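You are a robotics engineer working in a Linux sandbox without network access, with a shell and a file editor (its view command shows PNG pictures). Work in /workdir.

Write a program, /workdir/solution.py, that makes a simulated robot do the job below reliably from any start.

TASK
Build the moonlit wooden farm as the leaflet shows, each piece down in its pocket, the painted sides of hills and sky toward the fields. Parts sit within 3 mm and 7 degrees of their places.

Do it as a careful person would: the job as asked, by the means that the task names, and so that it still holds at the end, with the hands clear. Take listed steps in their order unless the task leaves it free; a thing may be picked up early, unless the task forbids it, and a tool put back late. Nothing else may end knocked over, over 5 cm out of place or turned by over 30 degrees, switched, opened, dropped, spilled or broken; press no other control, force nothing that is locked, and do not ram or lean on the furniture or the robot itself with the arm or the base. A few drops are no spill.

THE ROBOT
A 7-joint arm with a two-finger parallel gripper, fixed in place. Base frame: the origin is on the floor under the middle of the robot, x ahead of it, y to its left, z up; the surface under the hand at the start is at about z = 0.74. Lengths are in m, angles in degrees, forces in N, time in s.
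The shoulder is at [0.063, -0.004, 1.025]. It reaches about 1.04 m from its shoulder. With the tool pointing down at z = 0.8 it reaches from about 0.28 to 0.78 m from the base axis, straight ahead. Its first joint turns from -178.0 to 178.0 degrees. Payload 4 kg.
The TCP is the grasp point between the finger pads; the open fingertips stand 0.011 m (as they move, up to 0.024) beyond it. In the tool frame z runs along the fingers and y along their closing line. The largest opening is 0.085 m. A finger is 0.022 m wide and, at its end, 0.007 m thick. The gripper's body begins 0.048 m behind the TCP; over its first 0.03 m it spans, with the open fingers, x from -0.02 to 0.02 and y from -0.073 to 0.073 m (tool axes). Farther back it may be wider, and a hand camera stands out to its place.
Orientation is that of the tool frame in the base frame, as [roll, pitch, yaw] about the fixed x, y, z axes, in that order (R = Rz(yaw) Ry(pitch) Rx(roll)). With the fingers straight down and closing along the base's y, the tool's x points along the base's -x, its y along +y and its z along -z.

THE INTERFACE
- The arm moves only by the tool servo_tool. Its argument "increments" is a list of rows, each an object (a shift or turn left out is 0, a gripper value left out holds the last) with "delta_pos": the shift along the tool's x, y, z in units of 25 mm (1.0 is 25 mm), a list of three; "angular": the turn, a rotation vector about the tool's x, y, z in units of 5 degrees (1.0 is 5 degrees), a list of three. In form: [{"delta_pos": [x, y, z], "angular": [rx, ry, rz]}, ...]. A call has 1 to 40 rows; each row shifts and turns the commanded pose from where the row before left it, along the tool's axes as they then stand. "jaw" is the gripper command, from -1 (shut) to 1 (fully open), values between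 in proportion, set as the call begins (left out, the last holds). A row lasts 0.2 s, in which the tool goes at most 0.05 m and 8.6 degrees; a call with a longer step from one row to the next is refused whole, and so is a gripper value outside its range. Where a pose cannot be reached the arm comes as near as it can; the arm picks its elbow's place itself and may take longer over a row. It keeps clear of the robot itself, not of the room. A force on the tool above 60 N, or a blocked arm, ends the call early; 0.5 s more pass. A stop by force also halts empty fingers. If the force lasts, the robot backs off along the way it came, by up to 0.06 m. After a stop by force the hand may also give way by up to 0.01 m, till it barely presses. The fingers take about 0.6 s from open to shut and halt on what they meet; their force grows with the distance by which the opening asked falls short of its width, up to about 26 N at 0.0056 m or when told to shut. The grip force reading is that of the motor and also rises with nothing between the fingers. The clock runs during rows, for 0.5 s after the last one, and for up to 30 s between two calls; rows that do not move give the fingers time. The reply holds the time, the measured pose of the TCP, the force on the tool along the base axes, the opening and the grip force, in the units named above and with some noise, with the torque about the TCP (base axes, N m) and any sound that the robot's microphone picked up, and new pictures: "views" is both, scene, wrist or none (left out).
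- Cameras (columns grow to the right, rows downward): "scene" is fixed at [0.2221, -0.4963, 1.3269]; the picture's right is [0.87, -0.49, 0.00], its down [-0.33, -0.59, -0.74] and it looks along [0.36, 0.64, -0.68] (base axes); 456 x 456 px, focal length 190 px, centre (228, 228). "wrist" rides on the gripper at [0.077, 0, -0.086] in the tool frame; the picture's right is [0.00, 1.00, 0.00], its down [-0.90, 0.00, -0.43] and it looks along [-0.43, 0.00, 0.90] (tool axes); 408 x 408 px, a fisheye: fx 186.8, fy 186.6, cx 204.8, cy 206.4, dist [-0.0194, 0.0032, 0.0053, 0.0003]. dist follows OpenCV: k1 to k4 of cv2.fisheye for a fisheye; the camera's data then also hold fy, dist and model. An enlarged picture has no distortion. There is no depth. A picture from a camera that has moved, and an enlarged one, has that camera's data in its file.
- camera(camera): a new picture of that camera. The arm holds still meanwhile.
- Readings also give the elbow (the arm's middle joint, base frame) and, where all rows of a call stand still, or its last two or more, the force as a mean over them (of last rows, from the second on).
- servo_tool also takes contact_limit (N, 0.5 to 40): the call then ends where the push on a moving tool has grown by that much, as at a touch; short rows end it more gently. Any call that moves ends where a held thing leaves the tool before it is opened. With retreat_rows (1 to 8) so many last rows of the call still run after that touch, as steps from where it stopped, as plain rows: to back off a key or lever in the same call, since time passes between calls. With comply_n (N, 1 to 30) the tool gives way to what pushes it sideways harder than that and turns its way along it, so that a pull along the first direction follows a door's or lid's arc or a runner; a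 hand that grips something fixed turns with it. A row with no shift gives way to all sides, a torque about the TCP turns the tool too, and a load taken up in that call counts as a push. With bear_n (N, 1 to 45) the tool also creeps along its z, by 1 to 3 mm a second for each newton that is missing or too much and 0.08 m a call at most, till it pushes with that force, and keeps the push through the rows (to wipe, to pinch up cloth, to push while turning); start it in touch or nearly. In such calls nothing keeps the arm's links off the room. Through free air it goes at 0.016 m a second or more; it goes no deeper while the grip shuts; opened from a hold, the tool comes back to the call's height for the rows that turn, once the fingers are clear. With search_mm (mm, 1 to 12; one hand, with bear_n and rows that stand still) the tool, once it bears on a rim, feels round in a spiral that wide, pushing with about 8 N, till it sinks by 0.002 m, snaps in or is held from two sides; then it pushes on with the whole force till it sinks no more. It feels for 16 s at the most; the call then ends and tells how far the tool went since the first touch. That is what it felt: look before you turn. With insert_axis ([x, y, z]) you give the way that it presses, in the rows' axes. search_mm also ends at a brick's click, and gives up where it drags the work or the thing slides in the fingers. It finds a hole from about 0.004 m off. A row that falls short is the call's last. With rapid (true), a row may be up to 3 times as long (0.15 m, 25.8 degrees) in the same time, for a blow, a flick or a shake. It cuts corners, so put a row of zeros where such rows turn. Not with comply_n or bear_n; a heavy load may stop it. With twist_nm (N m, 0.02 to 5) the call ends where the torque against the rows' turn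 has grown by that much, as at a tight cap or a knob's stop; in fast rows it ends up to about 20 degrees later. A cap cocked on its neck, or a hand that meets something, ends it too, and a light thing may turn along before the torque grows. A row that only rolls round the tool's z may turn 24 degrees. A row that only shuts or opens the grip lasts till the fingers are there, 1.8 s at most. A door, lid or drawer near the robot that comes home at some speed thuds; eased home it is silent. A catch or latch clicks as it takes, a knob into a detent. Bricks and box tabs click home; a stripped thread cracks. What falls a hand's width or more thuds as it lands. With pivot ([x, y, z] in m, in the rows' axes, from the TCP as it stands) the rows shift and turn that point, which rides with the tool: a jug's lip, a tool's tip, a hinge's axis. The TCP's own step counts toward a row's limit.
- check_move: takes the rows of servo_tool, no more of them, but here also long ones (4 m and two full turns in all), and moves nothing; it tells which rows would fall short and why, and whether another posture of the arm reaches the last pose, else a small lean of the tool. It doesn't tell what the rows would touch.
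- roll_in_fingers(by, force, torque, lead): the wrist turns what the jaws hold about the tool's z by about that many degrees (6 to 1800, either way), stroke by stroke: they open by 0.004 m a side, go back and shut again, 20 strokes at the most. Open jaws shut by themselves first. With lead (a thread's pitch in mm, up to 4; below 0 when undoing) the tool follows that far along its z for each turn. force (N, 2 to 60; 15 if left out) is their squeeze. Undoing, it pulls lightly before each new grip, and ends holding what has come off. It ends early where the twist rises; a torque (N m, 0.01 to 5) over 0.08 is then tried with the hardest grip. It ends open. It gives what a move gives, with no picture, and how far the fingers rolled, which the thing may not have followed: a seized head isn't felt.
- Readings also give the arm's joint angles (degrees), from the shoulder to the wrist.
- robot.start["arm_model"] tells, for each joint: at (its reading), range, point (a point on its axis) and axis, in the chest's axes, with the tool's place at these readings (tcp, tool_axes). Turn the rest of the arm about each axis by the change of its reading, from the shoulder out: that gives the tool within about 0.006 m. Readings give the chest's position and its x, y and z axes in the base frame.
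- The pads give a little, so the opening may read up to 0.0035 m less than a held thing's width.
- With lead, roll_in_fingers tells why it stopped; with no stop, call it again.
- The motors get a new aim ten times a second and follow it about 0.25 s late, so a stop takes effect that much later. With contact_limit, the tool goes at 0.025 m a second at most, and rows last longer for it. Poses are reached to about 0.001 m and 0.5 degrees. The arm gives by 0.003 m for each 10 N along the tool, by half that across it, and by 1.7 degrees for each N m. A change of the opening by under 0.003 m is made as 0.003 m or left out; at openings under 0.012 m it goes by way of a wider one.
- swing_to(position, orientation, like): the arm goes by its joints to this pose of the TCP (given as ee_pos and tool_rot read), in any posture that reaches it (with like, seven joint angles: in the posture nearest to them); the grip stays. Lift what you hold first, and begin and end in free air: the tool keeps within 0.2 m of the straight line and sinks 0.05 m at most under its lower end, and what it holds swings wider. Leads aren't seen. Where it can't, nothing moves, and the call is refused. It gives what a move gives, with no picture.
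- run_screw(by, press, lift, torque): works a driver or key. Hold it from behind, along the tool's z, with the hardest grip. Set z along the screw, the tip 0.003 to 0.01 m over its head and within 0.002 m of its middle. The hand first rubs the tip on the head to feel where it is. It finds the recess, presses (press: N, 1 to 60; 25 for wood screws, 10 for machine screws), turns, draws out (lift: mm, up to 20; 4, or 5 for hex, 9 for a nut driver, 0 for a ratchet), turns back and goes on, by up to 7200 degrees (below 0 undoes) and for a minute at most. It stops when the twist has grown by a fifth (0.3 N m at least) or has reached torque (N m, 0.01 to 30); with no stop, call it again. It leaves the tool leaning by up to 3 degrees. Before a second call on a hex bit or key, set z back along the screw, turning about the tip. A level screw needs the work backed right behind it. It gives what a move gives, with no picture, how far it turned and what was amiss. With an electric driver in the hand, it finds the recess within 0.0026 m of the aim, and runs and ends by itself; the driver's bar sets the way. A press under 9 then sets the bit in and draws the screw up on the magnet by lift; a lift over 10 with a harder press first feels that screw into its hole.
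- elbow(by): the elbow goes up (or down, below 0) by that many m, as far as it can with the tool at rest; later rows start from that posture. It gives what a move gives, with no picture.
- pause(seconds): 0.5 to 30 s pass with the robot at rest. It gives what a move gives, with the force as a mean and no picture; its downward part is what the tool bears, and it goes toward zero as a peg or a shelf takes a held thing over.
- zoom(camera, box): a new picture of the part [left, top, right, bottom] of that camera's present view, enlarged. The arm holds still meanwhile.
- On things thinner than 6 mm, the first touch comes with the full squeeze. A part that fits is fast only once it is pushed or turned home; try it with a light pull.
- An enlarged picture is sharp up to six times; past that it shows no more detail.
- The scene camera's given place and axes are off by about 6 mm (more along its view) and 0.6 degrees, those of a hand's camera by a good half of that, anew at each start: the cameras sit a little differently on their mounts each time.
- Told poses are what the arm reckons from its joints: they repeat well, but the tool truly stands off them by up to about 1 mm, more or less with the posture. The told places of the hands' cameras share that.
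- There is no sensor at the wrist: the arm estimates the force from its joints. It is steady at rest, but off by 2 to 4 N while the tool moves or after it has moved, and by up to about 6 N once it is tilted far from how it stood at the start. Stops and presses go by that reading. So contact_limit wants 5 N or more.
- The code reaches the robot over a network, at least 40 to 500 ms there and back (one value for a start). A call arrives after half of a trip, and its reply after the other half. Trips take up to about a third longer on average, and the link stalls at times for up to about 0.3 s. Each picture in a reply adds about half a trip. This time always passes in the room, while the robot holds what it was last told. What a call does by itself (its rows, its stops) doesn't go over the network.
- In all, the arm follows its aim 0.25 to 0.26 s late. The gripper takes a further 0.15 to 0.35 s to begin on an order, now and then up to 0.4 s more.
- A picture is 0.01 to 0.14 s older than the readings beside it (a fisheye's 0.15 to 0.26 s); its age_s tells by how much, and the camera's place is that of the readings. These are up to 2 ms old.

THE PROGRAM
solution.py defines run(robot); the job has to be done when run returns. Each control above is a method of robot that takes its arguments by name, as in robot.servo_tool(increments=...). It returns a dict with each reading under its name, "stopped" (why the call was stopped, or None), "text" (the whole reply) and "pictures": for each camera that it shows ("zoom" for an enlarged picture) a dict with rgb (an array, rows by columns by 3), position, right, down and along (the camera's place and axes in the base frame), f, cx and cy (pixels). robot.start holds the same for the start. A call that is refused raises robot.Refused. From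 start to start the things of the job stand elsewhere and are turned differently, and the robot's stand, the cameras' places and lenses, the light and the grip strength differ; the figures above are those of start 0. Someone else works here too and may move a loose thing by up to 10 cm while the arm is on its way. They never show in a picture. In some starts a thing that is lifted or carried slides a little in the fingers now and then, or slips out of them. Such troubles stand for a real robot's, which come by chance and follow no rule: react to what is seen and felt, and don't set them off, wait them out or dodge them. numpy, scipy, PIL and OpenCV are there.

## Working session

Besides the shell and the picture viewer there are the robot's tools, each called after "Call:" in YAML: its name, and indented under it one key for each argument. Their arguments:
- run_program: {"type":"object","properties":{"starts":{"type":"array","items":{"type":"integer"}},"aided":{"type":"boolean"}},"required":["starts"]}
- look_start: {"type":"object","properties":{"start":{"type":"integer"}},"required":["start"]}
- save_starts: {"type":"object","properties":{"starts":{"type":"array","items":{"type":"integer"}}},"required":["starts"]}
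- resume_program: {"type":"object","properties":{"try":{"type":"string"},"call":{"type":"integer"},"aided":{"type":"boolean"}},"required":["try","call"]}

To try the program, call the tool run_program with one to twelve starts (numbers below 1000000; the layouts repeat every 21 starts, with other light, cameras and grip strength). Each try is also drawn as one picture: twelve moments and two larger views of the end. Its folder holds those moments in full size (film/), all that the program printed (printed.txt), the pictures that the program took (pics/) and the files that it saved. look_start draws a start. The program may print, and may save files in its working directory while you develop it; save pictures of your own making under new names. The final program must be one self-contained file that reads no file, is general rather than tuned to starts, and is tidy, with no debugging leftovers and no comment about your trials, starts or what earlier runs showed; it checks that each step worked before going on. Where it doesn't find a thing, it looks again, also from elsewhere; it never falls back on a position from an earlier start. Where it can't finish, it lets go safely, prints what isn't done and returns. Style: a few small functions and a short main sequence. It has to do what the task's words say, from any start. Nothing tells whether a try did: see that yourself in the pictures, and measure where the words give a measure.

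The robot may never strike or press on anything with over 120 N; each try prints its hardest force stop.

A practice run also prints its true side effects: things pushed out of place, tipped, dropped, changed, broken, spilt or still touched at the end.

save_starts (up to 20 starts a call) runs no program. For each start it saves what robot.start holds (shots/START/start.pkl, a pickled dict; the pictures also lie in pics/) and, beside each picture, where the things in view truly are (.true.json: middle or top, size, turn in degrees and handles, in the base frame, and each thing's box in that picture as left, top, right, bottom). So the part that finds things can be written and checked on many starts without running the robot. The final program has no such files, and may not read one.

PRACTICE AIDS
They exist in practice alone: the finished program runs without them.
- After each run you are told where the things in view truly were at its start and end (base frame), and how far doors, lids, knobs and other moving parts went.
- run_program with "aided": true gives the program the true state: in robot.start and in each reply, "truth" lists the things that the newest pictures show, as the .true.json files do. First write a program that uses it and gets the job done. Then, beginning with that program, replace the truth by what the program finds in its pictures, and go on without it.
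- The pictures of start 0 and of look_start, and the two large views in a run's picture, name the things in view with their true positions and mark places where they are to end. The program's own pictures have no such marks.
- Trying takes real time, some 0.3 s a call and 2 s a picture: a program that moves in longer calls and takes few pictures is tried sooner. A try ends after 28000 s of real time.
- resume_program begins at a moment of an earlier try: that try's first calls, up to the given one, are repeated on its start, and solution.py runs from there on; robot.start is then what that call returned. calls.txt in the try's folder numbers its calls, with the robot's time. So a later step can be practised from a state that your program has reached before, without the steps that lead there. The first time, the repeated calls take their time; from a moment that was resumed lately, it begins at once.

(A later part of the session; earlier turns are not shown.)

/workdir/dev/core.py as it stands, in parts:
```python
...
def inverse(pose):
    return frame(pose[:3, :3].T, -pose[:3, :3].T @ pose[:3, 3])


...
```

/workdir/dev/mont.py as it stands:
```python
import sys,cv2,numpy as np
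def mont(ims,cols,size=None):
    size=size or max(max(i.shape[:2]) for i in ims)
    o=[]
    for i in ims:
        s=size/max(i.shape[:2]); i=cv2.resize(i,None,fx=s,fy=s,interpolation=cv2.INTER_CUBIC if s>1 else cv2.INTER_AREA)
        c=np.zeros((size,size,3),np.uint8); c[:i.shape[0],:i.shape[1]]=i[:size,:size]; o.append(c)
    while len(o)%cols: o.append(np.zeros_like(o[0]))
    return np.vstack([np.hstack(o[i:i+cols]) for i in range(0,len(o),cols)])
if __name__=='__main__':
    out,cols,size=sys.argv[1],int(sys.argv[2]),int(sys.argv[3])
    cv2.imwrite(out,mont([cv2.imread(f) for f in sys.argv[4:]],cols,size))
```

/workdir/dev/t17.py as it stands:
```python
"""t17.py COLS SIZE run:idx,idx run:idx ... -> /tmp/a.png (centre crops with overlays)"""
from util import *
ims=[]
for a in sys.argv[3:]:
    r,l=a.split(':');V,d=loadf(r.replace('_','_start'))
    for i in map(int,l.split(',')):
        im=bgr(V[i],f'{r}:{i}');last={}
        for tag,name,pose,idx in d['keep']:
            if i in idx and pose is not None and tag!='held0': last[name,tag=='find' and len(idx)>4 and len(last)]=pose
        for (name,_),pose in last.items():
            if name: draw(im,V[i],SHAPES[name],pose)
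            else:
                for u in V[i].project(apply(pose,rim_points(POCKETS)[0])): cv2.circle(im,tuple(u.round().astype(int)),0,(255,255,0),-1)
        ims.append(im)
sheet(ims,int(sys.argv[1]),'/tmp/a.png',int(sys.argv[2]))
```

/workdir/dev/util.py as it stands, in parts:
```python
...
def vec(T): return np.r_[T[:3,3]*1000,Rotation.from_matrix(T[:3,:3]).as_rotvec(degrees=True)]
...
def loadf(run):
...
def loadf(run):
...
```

```bash
cd /workdir; grep -v "board\|shows\|base\|stars" runs/027_start106/out.txt | cut -c1-150 | awk '$1>395' | head -150
```

```text
  400 v74    inspect 0.94 0.94 [ 107.8 -385.3  -19.9] tilt 0 moved 0.63
  400 v74    plan 22.16 [ 0.   2.1 35.8] pitch 10.00 twist 0 -82
  412 v75    grip 0.92 0.06 gap 25.90 26.00 [-0.  -0.  -0.2  0.1 -0.   0.3]
  417 v76    inhand 0.04 0.00 -0.03  foot [0.1 0.3 0. ] rot [ 0. -0.  0.] gap 25.90
  425 v80    SHORT 4.68 0.48 [-32.3, 45.0, 20.8, 89.0, -5.5, 47.6, -83.7]
  430 v80    SHORT 4.04 0.31 [-32.3, 45.0, 21.1, 89.3, -5.4, 47.3, -83.9]
  435 v80    down n 7 [  2.3   0.3 -13.5] [-2.8  0.1 -5.6] [-0.8, 0.7, 1.3] j3 20.10 MISS
  438 v81    inhand 0.03 -0.04 0.57  foot [ 0.1 -1.2  0. ] rot [-0.1 -0.  -0.1] gap 25.90
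  442 v82    SHORT 3.00 0.36 [-32.3, 44.9, 21.3, 90.0, -6.3, 46.5, -82.7]
  443 v82    SHORT 3.01 0.44 [-32.3, 44.8, 21.3, 90.2, -6.3, 46.3, -82.6]
  445 v82    down n 3 [  2.5   0.  -12.6] [  1.3   0.4 -12.6] [-1.0, 0.8, 0.2] j3 21.40 MISS
  448 v83    inhand 0.07 0.25 0.53 SLID foot [ 0.  -0.5 10.6] rot [ 0. -0. -0.] gap 25.90
  463 v84    down n 7 [  1.2  -0.2 -11.2] [ 0.2 -0.6 -2.2] [-2.1, 0.1, -1.3] j3 22.10 
  471 v86    seat 0.06 0.17 [-2.9  0.2 17.5] [-4.6 -1.6 10.1]
  478 v89    seat 0.05 0.16 [-3.3  1.6 17.9] [-2.3 -1.2 10.5]
  478 v89    FAILED the farmhouse does not sit home
  478 v89  STEP farmhouse
  498 v92    inspect 0.90 0.86 [  -1.4 -117.5   25.1] tilt 90 moved 0.35
  498 v92    plan ASIDE 93.56 [-0.   6.  34.3] pitch 30.00 tilt 0.00
  516 v93    grip 0.93 0.03 gap 25.90 26.00 [-0.4 -0.4  0.  -0.3 -0.  -0. ]
  523 v94    inhand 0.87 0.60 0.77  foot [1.4 0.3 0.9] rot [0. 0. 0.] gap 25.90
  533 v94    down n 6 [-1.4  0.1 -2. ] [-0.1 -0.4 -0.3] [-1.8, 0.0, 2.8] j3 -23.00 
  538 v94  STEP farmhouse
  550 v97    inspect 0.88 0.94 [ -19.9 -209.7  -19.5] tilt 0 moved 0.85
  550 v97    plan 6.27 [-0.   0.  35.9] pitch 0.00 twist -55 -84
  559 v98    grip 0.93 0.12 gap 25.90 26.00 [-0.1 -0.4 -1.3 -0.2 -0.  -0. ]
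  564 v99    inhand 0.91 0.81 0.79  foot [0.4 0.  0.3] rot [ 0.1  0.1 -0.1] gap 25.90
  572 v100   down n 1 [ -0.1   0.1 -11.7] [ 0.3 -0.1 -1. ] [-0.4, -0.7, -0.5] j3 12.60 
  578 v102   seat 0.97 0.97 [0.6 0.1 0.5] [ 0.1  0.1 -0.1]
  578 v102 STEP barn
  587 v105   inspect 0.92 0.92 [-154.3 -305.2  -19.9] tilt 0 moved 0.80
  587 v105   plan 10.29 [-0.   0.  35.9] pitch 0.00 twist -64 -103
  596 v106   grip 0.94 0.07 gap 25.90 26.00 [ 0.2  0.9 -0.4 -0.  -0.   0. ]
  602 v107   inhand 0.91 0.86 0.77  foot [-0.1  0.1 -0.1] rot [ 0.2 -0.  -0.1] gap 25.90
  611 v108   down n 2 [ -0.    0.2 -11.9] [-0.5 -0.  -0.2] [-0.1, 0.4, -0.7] j3 14.00 
  617 v110   seat 0.92 0.93 [-0.3 -0.4 -0. ] [ 0.7  0.8 -0.2]
  617 v110 STEP pumpkin
  634 v113   inspect 0.92 0.92 [-136.2  -38.4  -20.1] tilt 0 moved 0.76
  634 v113   plan 22.57 [ 1.9 -1.9 35.6] pitch 10.00 twist 2 0
  644 v114   grip 0.90 0.07 gap 26.30 27.00 [ 0.4  0.3  1.2  0.  -0.1  0.1]
  649 v115   inhand 0.85 0.81 0.74  foot [ 0.  -0.4  0.1] rot [ 0.1 -0.1 -0. ] gap 26.30
  657 v116   down n 3 [ -1.6  -0.2 -10.1] [ 0.   0.1 -0.5] [-1.7, 0.5, 0.8] j3 3.60 
  664 v118   seat 0.92 0.93 [-0.1 -0.4 -0.3] [-0.1  0.6 -0.9]
  664 v118 STEP silo
  673 v121   inspect 0.92 0.88 [ -53.1 -438.9  -17.9] tilt 90 moved 2.30
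  673 v121   plan ASIDE 11.05 [-16.2   0.   36. ] pitch 90.00 tilt 90.00
  698 v122   grip 0.93 0.09 gap 21.60 22.00 [ 0.5  0.4 -0.2 -0.  -0.2 -0.2]
  703 v123   inhand 0.84 0.79 0.70  foot [0.1 0.6 0.1] rot [ 0.  0. -0.] gap 21.60
  709 v123   down n 0 [ 0.1 -0.1 -3.8] [0.1 0.  0. ] [-1.8, 0.1, -0.6] j3 17.40 
  713 v123 STEP silo
  728 v126   inspect 0.93 0.89 [ -99.3 -288.8   -8.9] tilt 90 moved 3.95
  728 v126   plan ASIDE 130.77 [-15.    0.   44.5] pitch 40.00 tilt 0.00
  746 v127   grip 0.81 0.20 gap 22.00 22.00 [ 0.1 -0.3  0.6 -0.  -0.  -0.1]
  754 v128   inhand 0.87 0.79 0.73  foot [-0.4  0.3 -0.3] rot [0.  0.2 0. ] gap 22.00
  761 v128   down n 2 [ 1.   0.2 -1.6] [ 0.3  0.2 -0.3] [-1.4, -0.5, 0.6] j3 48.90 
  766 v128 STEP silo
  779 v131   inspect 0.88 0.91 [-103.9 -318.9  -19.7] tilt 0 moved 0.92
  779 v131   plan 4.44 [ 0.  -0.  48.2] pitch 0.00 twist -81 -82
  789 v132   grip 0.93 0.16 gap 21.60 22.00 [ 0.4 -0.3  0.  -0.2  0.  -0.1]
  794 v133   inhand 0.83 0.82 0.73  foot [0.2 0.1 0.3] rot [ 0.  -0.1  0. ] gap 21.60
  800 v134   down n 0 [  0.2  -0.1 -10.8] [ 0.2 -0.4 -6.4] [-0.8, -0.5, -0.5] j3 0.30 MISS
  803 v135   inhand 0.85 0.80 0.71  foot [-0.2  0.2 -0.2] rot [ 0.  -0.1  0. ] gap 21.60
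  811 v136   down n 1 [  0.2   0.2 -10.7] [ 0.7 -0.  -0.2] [-0.8, 0.0, 1.8] j3 0.80 
  817 v138   seat 0.94 0.93 [-0.2 -0.3 -1. ] [ 0.2 -0.1 -0.1]
  817 v138 STEP dome
  834 v141   inspect 0.88 0.89 [-130.2  -95.6  -20.2] tilt 0 moved 0.69
  834 v141   plan 31.37 [ 0.   0.  26.4] pitch 0.00 twist 21 23
  844 v142   grip 0.69 0.08 gap 25.20 26.00 [ 0.2 -0.2 -0.1  0.2  0.   0.2]
  849 v143   inhand 0.86 0.81 0.71  foot [ 0.  -0.3 -0. ] rot [0. 0. 0.] gap 25.20
  859 v145   down n 4 [-0.  -0.1 -9.5] [-0.1 -0.2  0.1] [-2.0, 1.4, 0.4] j3 0.20 
  865 v147   seat 0.94 0.94 [ 0.1  0.1 -0.2] [-0.3  0.3 -0.5]
  865 v147 STEP farmhouse roof
  880 v150   inspect 0.82 0.82 [-176.2 -236.5  -19.9] tilt 0 moved 0.41
  880 v150   plan 12.06 [-0.  -0.  21.7] pitch 0.00 twist -48 6
  892 v151   grip 0.83 0.07 gap 56.20 56.00 [-0.4  0.3  0.7 -0.   0.1  0.2]
  898 v152   inhand 0.85 0.81 0.72  foot [ 0.  -0.3  0.1] rot [ 0.1 -0.  -0.1] gap 56.20
  906 v154   down n 1 [ 0.1 -0.1 -7. ] [ 0.4  0.3 -0.8] [-0.3, -0.7, 1.7] j3 -8.80 
  912 v156   seat 0.89 0.89 [-0.5  0.1 -0. ] [ 0.2 -0.7 -0.2]
  912 v156 STEP barn roof
  920 v159   inspect 0.93 0.93 [  -7.3 -345.9  -19.8] tilt 0 moved 0.44
  920 v159   plan 35.86 [ 0.  -0.  25.9] pitch 0.00 twist 17 77
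  931 v160   grip 0.92 0.19 gap 32.00 32.00 [ 0.  -0.3  0.  -0.  -0.  -0.2]
  938 v161   inhand 0.92 0.86 0.78  foot [ 0.3 -0.4  0.2] rot [ 0.  0. -0.] gap 32.00
  949 v163   down n 5 [ 0.1 -0.  -8. ] [ 0.1 -0.1  0.2] [-1.3, -0.3, 0.2] j3 -30.10 
  960 v165   seat 0.95 0.95 [-0.3 -0.6 -0.3] [-0.1 -0.7 -0.1]
  960 v165 STEP left tree
  977 v168   inspect 0.80 0.80 [-139.6   56.8  -19.9] tilt 0 moved 0.60
  977 v168   plan 28.40 [ 0.   0.  38.9] pitch 0.00 twist 17 72
  988 v169   grip 0.77 0.15 gap 25.20 26.00 [ 0.2  0.  -0.3  0.2  0.   0.1]
  993 v170   inhand 0.85 0.82 0.74  foot [0.1 0.  0.2] rot [-0.3 -0.2 -0. ] gap 25.20
 1003 v171   down n 3 [ -0.1  -0.2 -11.7] [ 0.   0.6 -0.1] [-0.2, 0.1, -0.8] j3 -12.70 
 1010 v173   seat 0.89 0.89 [ 0.1 -0.1  0.2] [ 0.3  0.3 -2. ]
 1010 v173 STEP middle tree
 1026 v176   inspect 0.83 0.83 [168.1 161.7 -28.5] tilt 0 moved 0.63
 1026 v176   SKY ASIDE
 1053 v180   inspect 0.88 0.84 [122.1 263.3 -16.7] tilt 0 moved 0.79
 1053 v180   plan 19.29 [ -0.   -2.2 139.3] pitch 10.00 twist 67 88
 1071 v182   grip 0.88 0.19 gap 8.60 9.00 [ 0.3  0.6  0.6 -0.1 -0.1 -0. ]
 1077 v184   inhand 0.87 0.82 0.73  foot [0.2 0.  0. ] rot [-0.   0.1 -0. ] gap 8.60
 1094 v185   down n 5 [ 1.2 -0.1 -1.3] [1.  0.5 0.4] [-4.9, 0.6, 0.7] j3 -9.00 
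 1103 v189   seat 0.89 0.91 [-0.7  0.5 -1.2] [-0.1  0.2  0. ]
 1103 v189 STEP middle tree
 1122 v192   inspect 0.87 0.87 [167.8 161.6 -28.1] tilt 0 moved 0.44
 1122 v192   plan ASIDE 6.11 [-0.7  0.7 38.9] pitch 5.00 tilt 0.00
 1135 v193   grip 0.85 0.05 gap 25.60 26.00 [ 0.2 -0.1  0.   0.1  0.2  0.1]
 1142 v194   inhand 0.79 0.74 0.65  foot [-0.1 -0.1 -0. ] rot [ 0.1 -0.2  0. ] gap 25.60
 1148 v194   down n 1 [ 0.  -0.  -2.9] [ 0.1 -0.3  0. ] [-2.3, -0.4, -1.0] j3 15.50 
 1153 v194 STEP middle tree
 1153 v194   SKY BACK
 1162 v198   inspect 0.81 0.84 [51.6  0.4 -8. ] tilt 0 moved 0.53
 1162 v198   plan 20.23 [ -0.   -2.2 139.3] pitch 10.00 twist 88 67
 1179 v200   grip 0.87 0.44 gap 8.60 9.00 [-0.1 -0.6 -1.1 -0.1  0.1  0.1]
 1186 v202   inhand 0.86 0.83 0.73  foot [-0.3 -0.2  0. ] rot [-0.1 -0.1  0. ] gap 8.60
 1199 v203   down n 0 [ 0.4  0.1 -1.3] [ 0.1  0.3 -0.3] [-3.8, -1.4, 0.2] j3 -2.70 
 1208 v207   seat 0.92 0.92 [ 0.2  0.4 -0.7] [-0.2  0.1  0.2]
 1208 v207 STEP middle tree
 1220 v210   inspect 0.85 0.86 [ -46.6 -330.5  -19.5] tilt 0 moved 0.25
 1220 v210   plan 45.02 [-1.7  0.  46.4] pitch 5.00 twist 76 76
 1230 v211   grip 0.86 0.09 gap 25.20 26.00 [-0.3  0.1  0.1  0.2 -0.1  0.1]
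 1235 v212   inhand 0.83 0.78 0.71  foot [-0.2  0.1 -0.1] rot [-0.2 -0.1 -0. ] gap 25.20
 1244 v213   down n 2 [  0.8   0.1 -10.8] [-0.4  0.8 -0.5] [-2.5, -2.5, -0.8] j3 -0.40 
 1251 v215   seat 0.89 0.90 [-0.4 -0.8  1. ] [0.3 0.6 0.4]
 1251 v215 STEP right tree
 1268 v218   inspect 0.78 0.74 [205.1  79.6  -6.9] tilt 108 moved 1.34
 1268 v218   plan ASIDE 85.11 [-14.9  -0.   14.5] pitch 130.00 tilt 108.00
 1283 v219   grip 0.81 0.16 gap 25.20 26.00 [-0.1 -0.   0.6  0.   0.  -0.1]
 1291 v220   inhand 0.75 0.70 0.60  foot [-0.1  0.5 -0.1] rot [ 0. -0.  0.] gap 25.20
 1297 v220   down n 1 [ 1.  -0.  -2.3] [-0.3 -0.5  0.6] [-1.1, -0.2, -0.7] j3 43.80 
 1301 v220 STEP right tree
 1318 v223   inspect 0.85 0.81 [ -23.7 -310.2    2.3] tilt 108 moved 0.68
 1318 v223   plan ASIDE 147.52 [-14.9   0.   39.5] pitch 50.00 tilt 0.00
 1336 v224   grip 0.80 0.09 gap 25.20 26.00 [ 0.4 -0.4  0.1 -0.1 -0.   0. ]
 1344 v225   inhand 0.84 0.79 0.70  foot [ 0.6 -0.1  0.5] rot [ 0.4  0.1 -0.2] gap 25.20
 1350 v225   down n 1 [-2.4 -0.1 -2. ] [-0.6 -0.  -0.3] [-0.9, -0.5, -1.9] j3 39.20 
 1354 v225 STEP right tree
 1366 v228   inspect 0.86 0.86 [ -45.8 -330.6  -19.3] tilt 0 moved 1.20
 1366 v228   plan 2.64 [ 0.   0.  38.9] pitch 0.00 twist 49 41
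 1382 v229   grip 0.76 0.08 gap 24.80 26.00 [ 0.2 -0.3 -1.2  0.1 -0.2  0.1]
 1387 v230   inhand 0.77 0.72 0.70  foot [-0.2 -0.1  0. ] rot [-0.3 -0.2 -0. ] gap 24.80
 1394 v231   down n 1 [  0.    0.2 -11.4] [ 0.  -0.4 -0.6] [-1.7, 0.9, -0.4] j3 6.40 
 1401 v233   seat 0.88 0.90 [ 0.2  0.5 -0.1] [0.5 0.2 0.9]
 1401 v233 STEP chimney
 1410 v236   inspect 0.96 0.96 [ -91.8 -240.8  -20.4] tilt 0 moved 1.07
 1410 v236   plan 19.15 [ 0. -0. 42.] pitch 0.00 twist 18 6
 1418 v237   grip 0.87 0.07 gap 11.90 12.00 [-0.  -0.2 -0.   0.1  0.1 -0.1]
 1422 v238   inhand 0.82 0.78 0.68  foot [-0.3  0.2 -0.2] rot [-0. -0.  0.] gap 11.90
 1432 v240   down n 2 [  0.3   0.2 -17.9] [-0.2  0.1  0.1] [-1.6, 0.8, -0.5] j3 15.00 
 1438 v242   seat 0.91 0.91 [-0.2  0.2  0. ] [-0.   0.3  0.4]
 1438 v242 STEP wide hill
 1446 v244   inspect 0.81 0.75 [ 12.6 325.2 -16. ] tilt 0 moved 0.35
```

```bash
cd /workdir; grep -v "board\|shows\|base\|stars" runs/027_start106/out.txt | cut -c1-130 | awk '$1>1440' | grep -v "STEP\| plan [0-9]\|inspect" | head -70; echo; grep -v "board\|shows\|base\|stars" runs/027_start114/out.txt | cut -c1-130 | awk '$1>1030' | head -62
```

```text
 1455 v245   grip 0.86 0.24 gap 8.60 9.00 [-0.3  0.2 -0.8 -0.  -0.   0. ]
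 1461 v246   inhand 0.87 0.84 0.73  foot [ 0.2 -0.3  0.1] rot [ 0.  -0.1 -0.1] gap 8.60
 1466 v247   SHORT 3.28 0.42 [-56.8, 47.5, -18.0, 79.0, -8.2, 54.8, 94.1]
 1466 v247   SHORT 3.86 0.54 [-56.6, 47.4, -17.9, 79.0, -8.1, 54.8, 93.9]
 1467 v247   SHORT 4.08 0.54 [-56.6, 47.5, -17.9, 79.0, -8.2, 54.7, 93.9]
 1473 v247   down n 6 [  3.9  -0.  -11.3] [ 0.6 -0.2 -0.7] [-3.7, -4.8, -1.0] j3 -17.80 
 1482 v249   seat 0.91 0.93 [-0.1 -0.4  0.5] [ 0.8  0.8 -0. ]
 1496 v252   grip 0.81 0.07 gap 10.10 9.00 [ 0.3  2.4 -0.7 -0.5  0.  -0.3]
 1502 v252   SHORT 3.65 0.62 [-54.9, 47.3, -7.5, 70.0, 6.2, 63.6, 91.8]
 1502 v253   inhand 0.73 0.78 0.75 SLID foot [-0.3 -0.1  4.3] rot [-0.  -0.2 -0. ] gap 8.60
 1511 v254   down n 3 [  0.3   0.2 -10.6] [-0.  -0.4 -5.7] [-2.3, 0.7, -0.9] j3 -7.70 MISS
 1514 v255   inhand 0.75 0.71 0.68  foot [-0.3 -0.6 -0.2] rot [ 0.2 -0.1 -0.2] gap 8.60
 1519 v256   down n 0 [  0.3  -0.  -11.6] [ 0.5  0.7 -5.3] [-3.5, 0.7, 0.1] j3 -7.80 MISS
 1522 v257   inhand 0.75 0.69 0.70  foot [-0.4 -0.1 -0.3] rot [ 0.2 -0.2 -0.1] gap 8.60
 1529 v258   down n 2 [ -0.1  -0.  -11.9] [ 0.5  1.2 -4.9] [-1.6, 2.3, -0.5] j3 -7.80 MISS
 1532 v259   inhand 0.76 0.72 0.71  foot [ 0.1 -0.5  0. ] rot [ 0.4  0.  -0.3] gap 9.40
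 1538 v260   down n 1 [  0.2   0.1 -10.5] [ 0.1  0.1 -4.9] [-1.8, 0.8, -0.8] j3 -7.90 
 1547 v262   seat 0.64 0.90 [-0.3  0.5  3.7] [-5.4 -0.6 -0.2]
 1554 v265   seat 0.73 0.86 [-0.4  0.2  3.6] [-5.5 -0.5 -0.2]
 1554 v265   FAILED the narrow hill does not sit home
 1568 v268   grip 0.87 0.21 gap 8.60 9.00 [ 0.2  0.  -0.4  0.2 -0.1  0.3]
 1572 v269   inhand 0.84 0.80 0.70  foot [-0.1 -0.2  0.1] rot [-0.1 -0.1 -0. ] gap 8.60
 1580 v270   down n 2 [  0.3   0.1 -11. ] [0.1 0.4 0.2] [-1.1, 0.7, -0.1] j3 -8.60 
 1589 v272   seat 0.89 0.91 [-0.3  0.2 -0.1] [-0.5  1.  -0.2]
 1606 v278   grip 0.88 0.19 gap 8.60 9.00 [-0.4  0.9 -0.3 -0.  -0.2  0. ]
 1612 v280   inhand 0.86 0.85 0.77  foot [0.5 0.1 0.1] rot [ 0.1  0.2 -0. ] gap 8.60
 1629 v281   down n 6 [-1.7  0.6 -3. ] [-0.5  0.4  0.7] [-2.2, 1.3, -1.0] j3 -8.20 
 1639 v285   seat 0.90 0.90 [-0.5 -0.2 -0.3] [-0.2  0.2 -0. ]
 1656 v288   grip 0.83 0.04 gap 7.90 8.00 [0.2 0.1 0.3 0.  0.2 0.4]
 1663 v289   inhand 0.83 0.78 0.69  foot [-0.5 -0.2 -0.2] rot [ 0.  -0.2  0. ] gap 7.90
 1670 v290   down n 0 [ -0.1   0.2 -11.7] [ 0.3 -0.4 -0.7] [-1.7, 1.0, -0.3] j3 -7.90 
 1680 v292   seat 0.83 0.82 [ 0.1 -1.1 -0.3] [0.6 0.  0. ]
 1697 v298   grip 0.88 0.14 gap 8.60 9.00 [ 0.2 -0.3 -0.1 -0.1  0.  -0.1]
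 1703 v300   inhand 0.87 0.81 0.71  foot [ 0.7 -0.1  0. ] rot [-0.1  0.2  0.1] gap 8.60
 1720 v301   down n 6 [ 1.4  0.1 -1.3] [1.4 0.8 0.1] [-4.4, 0.3, -0.2] j3 -12.20 
 1729 v305   seat 0.90 0.90 [-0.1  0.7 -1.5] [-0.2 -0.1  0.1]
 1754 v309   STOP None [-5.0, 1.1, 0.0] []
 1754 v309   SHORT 50.30 1.61 [-12.0, 61.7, -7.1, 2.3, 7.0, 100.8, -0.4]
 1768 v317   seat 0.92 0.93 [ 0.1  0.6 -1.4] [ 0.  -0.1  0. ]
 1774 v319   seat 0.59 0.61 [0.9 0.9 0.6] [ 1.8 -0.3 -0.5]
 1780 v323   seat 0.75 0.75 [-0.1 -0.2 -0.1] [-0.2 -0.1 -0.1]
 1785 v325   seat 0.30 0.78 [ 2.4 -0.2 -0.1] [0.3 5.3 0.1]
 1790 v327   seat 0.01 0.13 [  7.5   0.1 -21.5] [-30.4   9.1  10.1]
 1798 v330   seat 0.01 0.10 [  7.5   0.8 -17.2] [-22.9  -3.7   6.1]
 1798 v330   FAILED review barn roof
 1807 v332   seat 0.12 0.41 [ 5.4 -0.6  1.9] [ 3.7  9.6 -1.6]
 1815 v335   seat 0.12 0.29 [ 5.3  0.3 -0.2] [ 2.1  9.6 -0.6]
 1815 v335   find barn 0.40 (array([ -3. , 100.6,  10.9]), 90)
 1815 v335   FAILED review barn
 1833 v338   plan ASIDE 77.65 [-1.7 -0.  43.3] pitch 5.00 tilt 0.00
 1846 v339   grip 0.88 0.08 gap 43.90 44.00 [ 0.4 -0.2 -0.9 -0.1  0.1 -0. ]
 1854 v340   inhand 0.88 0.80 0.75  foot [ 0.6 -0.   0.4] rot [-0.   0.1  0. ] gap 43.90
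 1863 v340   down n 4 [-0.3 -0.1 -3.3] [ 0.2 -0.3 -0.2] [-3.4, 0.2, 0.4] j3 -8.40 
 1884 v344   grip 0.83 0.05 gap 43.90 44.00 [ 0.5 -0.3 -0.1 -0.  -0.2  0.1]
 1890 v345   inhand 0.80 0.69 0.72  foot [ 0.7 -0.2  0.4] rot [-0. -0.  0.] gap 43.90
 1899 v346   down n 1 [  3.9   0.  -10.6] [ 0.3  0.4 -0.7] [-1.2, 0.0, -0.4] j3 1.10 
 1906 v348   seat 0.93 0.93 [ 0.3 -0.1 -0.9] [-0.3  1.2 -0.3]
 1914 v351   FAILED the barn roof can't be reached
 1951 v354   FAILED the barn roof can't be reached
 1988 v357   FAILED the barn roof can't be reached
 2026 v360   FAILED the barn roof can't be reached
 2093 v372   seat 0.88 0.88 [-0.7 -0.1 -0. ] [-0.7  0.3  0. ]
 2099 v374   seat 0.60 0.60 [1.2 1.1 0.5] [ 1.5 -0.3 -0.2]
 2104 v378   seat 0.78 0.78 [-0.5 -0.7 -0.3] [-0.3 -0.1 -0. ]
 2110 v380   seat 0.64 0.80 [ 2.1 -1.   0.3] [0.8 4.9 0. ]
 2118 v383   FAILED the barn roof can't be reached
 2155 v386   FAILED the barn roof can't be reached
 2193 v389   FAILED the barn roof can't be reached
 2230 v392   FAILED the barn roof can't be reached
 2297 v404   seat 0.91 0.92 [-0.6  0.1 -1. ] [-0.2  0.1  0. ]

 1033 v182   inhand 0.90 0.85 0.74  foot [-0.1 -0.1 -0.1] rot [-0.2 -0.  -0.1] gap 8.80
 1040 v183   down n 0 [  0.   -0.1 -11. ] [-0.2  0.7  0.3] [1.1, 0.2, 1.7] j3 -1.20 
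 1050 v185   seat 0.90 0.90 [0.3 0.4 0. ] [-0.5 -0.1  0. ]
 1050 v185 STEP olive hill
 1057 v189   inspect 0.89 0.90 [ 61.2 279.6 -17. ] tilt 0 moved 0.56
 1057 v189   plan 66.66 [ -0.  38. 107.] pitch 0.00 twist 56 80
 1067 v191   grip 0.93 0.21 gap 8.80 9.00 [-0.5  0.3 -0.1  0.2 -0.2 -0.2]
 1073 v193   inhand 0.90 0.86 0.77  foot [0.4 0.3 0. ] rot [-0.3  0.1  0. ] gap 8.80
 1091 v194   down n 5 [ 0.4 -0.2 -2.4] [0.2 0.2 0.4] [-1.8, -1.1, 0.9] j3 -0.60 
 1100 v198   seat 0.94 0.93 [-0.4  0.2 -1.1] [-0.1 -0.1  0.1]
 1100 v198 STEP moon
 1108 v200   inspect 0.85 0.73 [-58.2 369.9 -16.4] tilt 0 moved 0.78
 1108 v200   plan 7.92 [  0.   -0.  128.5] pitch 0.00 twist 45 88
 1117 v201   grip 0.76 0.10 gap 7.90 8.00 [-0.  -0.2 -0.7  0.  -0.1 -0. ]
 1125 v202   inhand 0.85 0.81 0.73  foot [-0.1  0.2  0. ] rot [-0.1 -0.1  0. ] gap 7.90
 1133 v203   down n 0 [ -0.2   0.1 -11.9] [-0.6 -0.  -0.4] [0.0, -0.1, 1.1] j3 0.90 
 1143 v205   seat 0.86 0.84 [ 0.3 -0.1 -0.7] [0.1 0.2 0.5]
 1143 v205 STEP sky
 1150 v209   inspect 0.90 0.89 [116.4 280.6 -17.7] tilt 0 moved 1.83
 1150 v209   plan 30.07 [ -0.   -1.1 139.5] pitch 5.00 twist 61 85
 1161 v211   grip 0.83 0.25 gap 8.80 9.00 [-0.2 -0.2  0.7  0.1  0.1  0. ]
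 1167 v213   inhand 0.90 0.85 0.72  foot [ 0.5 -0.2 -0. ] rot [-0.1  0.2  0. ] gap 8.80
 1174 v216   SHORT 9.61 0.32 [-44.2, 41.6, -1.9, 67.5, -3.9, 70.7, 88.8]
 1188 v216   down n 3 [ 0.9 -0.7 -3.9] [-0.7 -0.1  2.3] [-3.9, -4.3, 14.0] j3 -2.00 
 1196 v216   SHORT 11.85 1.04 [-43.2, 40.6, -2.3, 66.8, -3.6, 72.7, 87.2]
 1198 v220   seat 0.18 0.32 [ 0.5 11.3 -4.8] [-10.9  -0.3   0.1]
 1207 v226   seat 0.24 0.45 [ 0.4 -2.7 -2.9] [-9.4 -0.3  0.2]
 1207 v226   FAILED the sky does not sit home
 1207 v226 STEP sky
 1220 v230   inspect 0.81 0.81 [ 90.7 -73.7  -4.1] tilt 3 moved 0.35
 1220 v230   plan 60.85 [ -0.   0. 149.] pitch 0.00 twist 91 85
 1230 v232   grip 0.85 0.60 gap 9.20 9.00 [ 0.5  0.7 -0.   0.   0.4 -0.2]
 1234 v234   inhand 0.86 0.84 0.71  foot [-0.2 -0.3  0. ] rot [-0.  -0.   0.1] gap 8.80
 1259 v237   down n 7 [ 2.1  1.6 -1.4] [0.7 1.6 1.1] [-0.9, -0.9, 2.2] j3 -1.80 
 1269 v241   seat 0.87 0.87 [ 0.2  0.9 -1.4] [-0.2 -0.1  0.1]
 1294 v245   STOP None [-0.4, 0.8, 0.6] []
 1294 v245   SHORT 27.28 0.94 [-9.2, 61.8, -9.5, 2.2, 9.3, 100.7, -0.4]
 1309 v253   seat 0.85 0.86 [ 0.1  0.9 -1.4] [-0.1  0.   0. ]
 1315 v255   seat 0.00 0.00 [-0.5  7.9  0.9] [-6.3 -1.  20.8]
 1323 v258   seat 0.00 0.07 [-10.7   7.2   7.3] [-3.8  5.6  1.6]
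 1323 v258   find moon 0.22 (array([-329.1, -642.7,  -23.2]), 90)
 1323 v258   FAILED review moon
 1329 v262   seat 0.78 0.78 [-0.4  0.5 -0.4] [-0.1  0.1  0.1]
 1329 v262   find moon 0.22 (array([ -22.9, -261.7,  -36.3]), 77)
 1329 v262   gone moon 0.00
 1329 v262 STEP moon
 1329 v262   SKY BACK
 1337 v266   inspect 0.81 0.81 [90.1  0.8 -9. ] tilt 0 moved 1.31
 1337 v266   plan 9.43 [ -0.    0.  139.5] pitch 0.00 twist 85 61
 1355 v268   grip 0.86 0.38 gap 8.80 9.00 [ 0.2  0.1 -1.2  0.1 -0.2 -0.1]
 1363 v270   inhand 0.93 0.89 0.80  foot [ 0.   0.6 -0. ] rot [-0.5 -0.   0. ] gap 8.80
 1381 v271   down n 5 [ 2.3 -0.2 -2. ] [ 0.9 -0.   0.4] [-0.5, -0.4, -0.8] j3 0.50 
 1391 v275   seat 0.89 0.90 [-0.5  0.7 -2.4] [-0.1  0.   0. ]
 1391 v275 STEP moon
 1398 v277   find moon 0.00 None
 1398 v277   FAILED the moon is not where it was
 1398 v277 STEP moon
 1436 v285   find moon 0.37 (array([ 78.6, -83.7, -12. ]), 27)
 1444 v289   seat 0.88 0.89 [ 0.2  0.7 -0.4] [-0.3 -0.4  0.1]
 1451 v291   find moon 0.37 (array([ -20.4, -266.2,  -36.2]), 77)
 1451 v291   inspect 0.04 0.37 [ -20.4 -266.2  -36.2] tilt 77 moved 134.00
 1451 v291   FAILED the moon can't be reached
```

```bash
cd /workdir/dev; export OMP_NUM_THREADS=1; python3 t17.py 5 320 027_106:76,77,81,83,165,173,185,189,203,215,233,242,247,250,254; grep "board" ../runs/027_start106/out.txt | awk '$1>410 && $1<470 || $1>1400 && $1<1520'
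```

```text
  417 v77    board 0.10 [2.63, 0.0, -0.0, -0.0]
  421 v79    board 0.26 [3.66, -2.04, -0.0, 0.23]
  421 v80    board 0.90 [0.3, 1.04, -0.0, -0.78]
  438 v82    board 0.89 [-0.15, -0.46, -0.0, 0.03]
  448 v84    board 0.95 [-0.04, 0.23, -0.0, -0.01]
 1422 v239   board 0.95 [0.09, 0.09, -0.0, -0.04]
 1461 v247   board 0.62 [0.28, -0.07, -0.0, 0.05]
 1502 v254   board 0.95 [-0.15, 0.02, -0.0, -0.07]
 1514 v256   board 0.96 [-0.04, 0.11, -0.0, -0.04]
```

View /tmp/a.png

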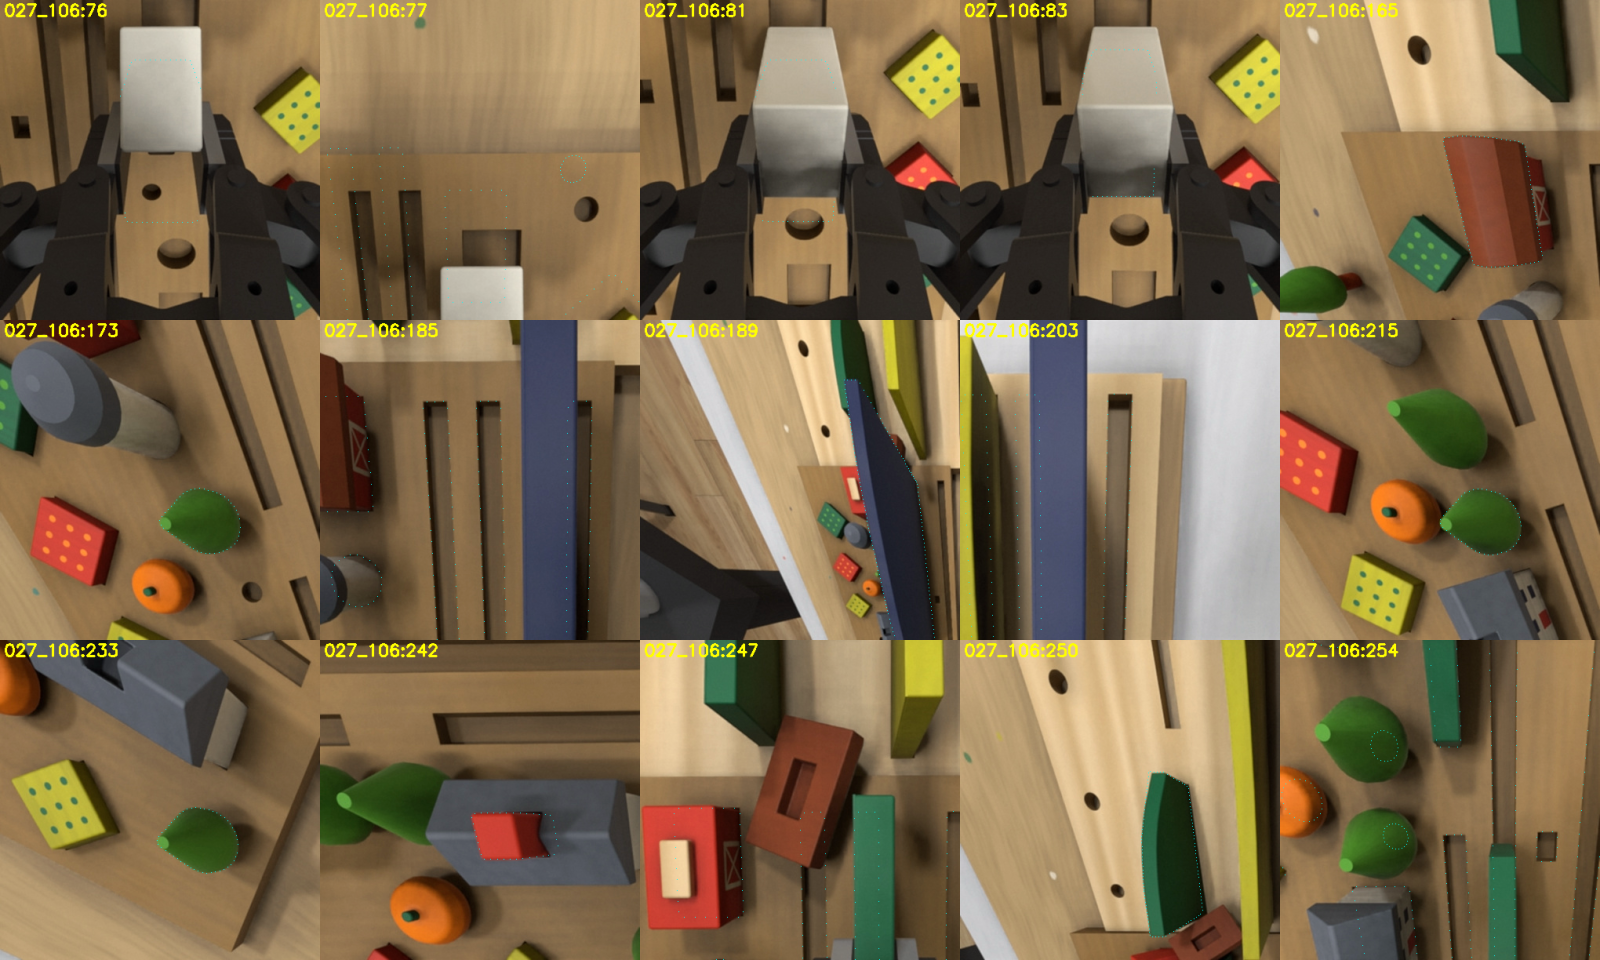

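```bash
cd /workdir/dev; export OMP_NUM_THREADS=1; python3 t17.py 5 320 027_106:186,187,188 027_114:205,206,212,213,214,215,216,217,218,219,222,226; grep "board" ../runs/027_start114/out.txt | awk '$1>1100 && $1<1270'; cat > t45.py <<'E'
from util import *
V,d=loadf(sys.argv[1].replace('_','_start'));B=[k[2] for k in d['keep'] if k[0]=='board'][0]
last=None
for tag,name,pose,idx in d['keep']:
    if tag=='plank':
        v=vec(inverse(B)@pose)[[0,1,5]]
        if last is None or np.abs(v-last).max()>1.2: print(idx,v)
        last=v
for i in map(int,sys.argv[2:]):
    l=d['log'][i];print(i,round(l['time']),vec(inverse(B)@l['tool'])[:3],l['q'],l['gap'])
E
python3 t45.py 027_106 75 76 182 184 185 186 188; python3 t45.py 027_114 205 206 208 210 212 214 215 217
```

```text
 1125 v203   board 1.00 [-0.07, -0.05, -0.0, -0.02]
 1167 v214   board 0.55 [0.05, 0.07, 0.0, -0.03]
 1171 v216   board 0.98 [-0.14, -0.36, -0.0, 0.01]
 1234 v235   board 0.57 [0.33, 1.12, -0.0, 0.07]
 1238 v237   board 0.94 [0.1, 0.58, -0.0, 0.1]
[30] [-0.07 -0.01 -0.  ]
[51] [ 27.07 280.16   0.01]
[61] [0.07 0.23 0.01]
[77] [ 2.66  0.21 -0.02]
[79] [ 3.7  -1.83  0.22]
[80] [-4.78 17.38  0.18]
[203] [ 26.93 280.54   0.02]
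[213] [-5.11 17.84  0.15]
75 404 [ 105.95 -384.52   73.88] [-76.2, 65.0, -1.1, 35.3, 1.0, 69.7, -0.5] 0.0338
76 417 [ -5.7  -30.8   51.58] [-29.4, 44.8, 21.7, 87.5, -6.5, 50.0, -85.7] 0.0259
182 1064 [116.66 278.18 176.08] [-26.9, 64.1, -8.2, 19.0, -1.8, 93.5, 68.5] 0.0173
184 1077 [ 72.47  15.88 153.78] [-52.1, 47.1, -8.6, 59.3, -3.8, 74.3, 92.4] 0.0086
185 1077 [ 72.47  15.88 153.78] [-52.1, 47.1, -8.6, 59.3, -3.8, 74.3, 92.4] 0.0086
186 1100 [ 48.15  16.89 187.88] [-52.5, 42.4, -9.1, 62.1, -3.7, 76.5, 91.8] 0.0324
188 1103 [127.85 -58.56 207.98] [-50.9, 56.8, -4.0, 27.9, 3.1, 95.5, 94.2] 0.0706
[24] [-0.08  0.22 -0.01]
[158] [ 26.82 280.27  -0.02]
[168] [ 0.37 -0.08 -0.01]
[271] [ 26.77 280.48   0.01]
[350] [0.33 1.3  0.12]
205 1143 [ 150.87 -112.41  204.24] [-50.0, 50.2, 1.2, 42.1, -0.7, 87.7, 95.9] 0.07
206 1147 [220.31 215.81 193.64] [-25.9, 53.0, -0.8, 41.8, -2.8, 65.5, 71.3] 0.07
208 1150 [ 37.46 202.25 202.04] [-18.1, 40.4, 1.9, 61.8, -1.2, 77.9, 64.7] 0.07
210 1153 [114.98 280.16 173.24] [-17.9, 58.4, 0.3, 31.0, -4.5, 88.4, 63.4] 0.0172
212 1167 [115.44  -0.71 152.44] [-43.6, 45.5, -1.8, 61.6, -3.9, 72.9, 88.3] 0.0088
214 1167 [115.44  -0.71 152.44] [-43.6, 45.5, -1.8, 61.6, -3.9, 72.9, 88.3] 0.0088
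215 1171 [  1.56 -52.04 256.44] [-57.2, 27.0, -4.4, 77.4, -13.1, 78.7, 102.0] 0.0088
217 1196 [ 86.3    5.07 175.44] [-43.2, 40.6, -2.3, 66.8, -3.6, 72.7, 87.2] 0.0136
```

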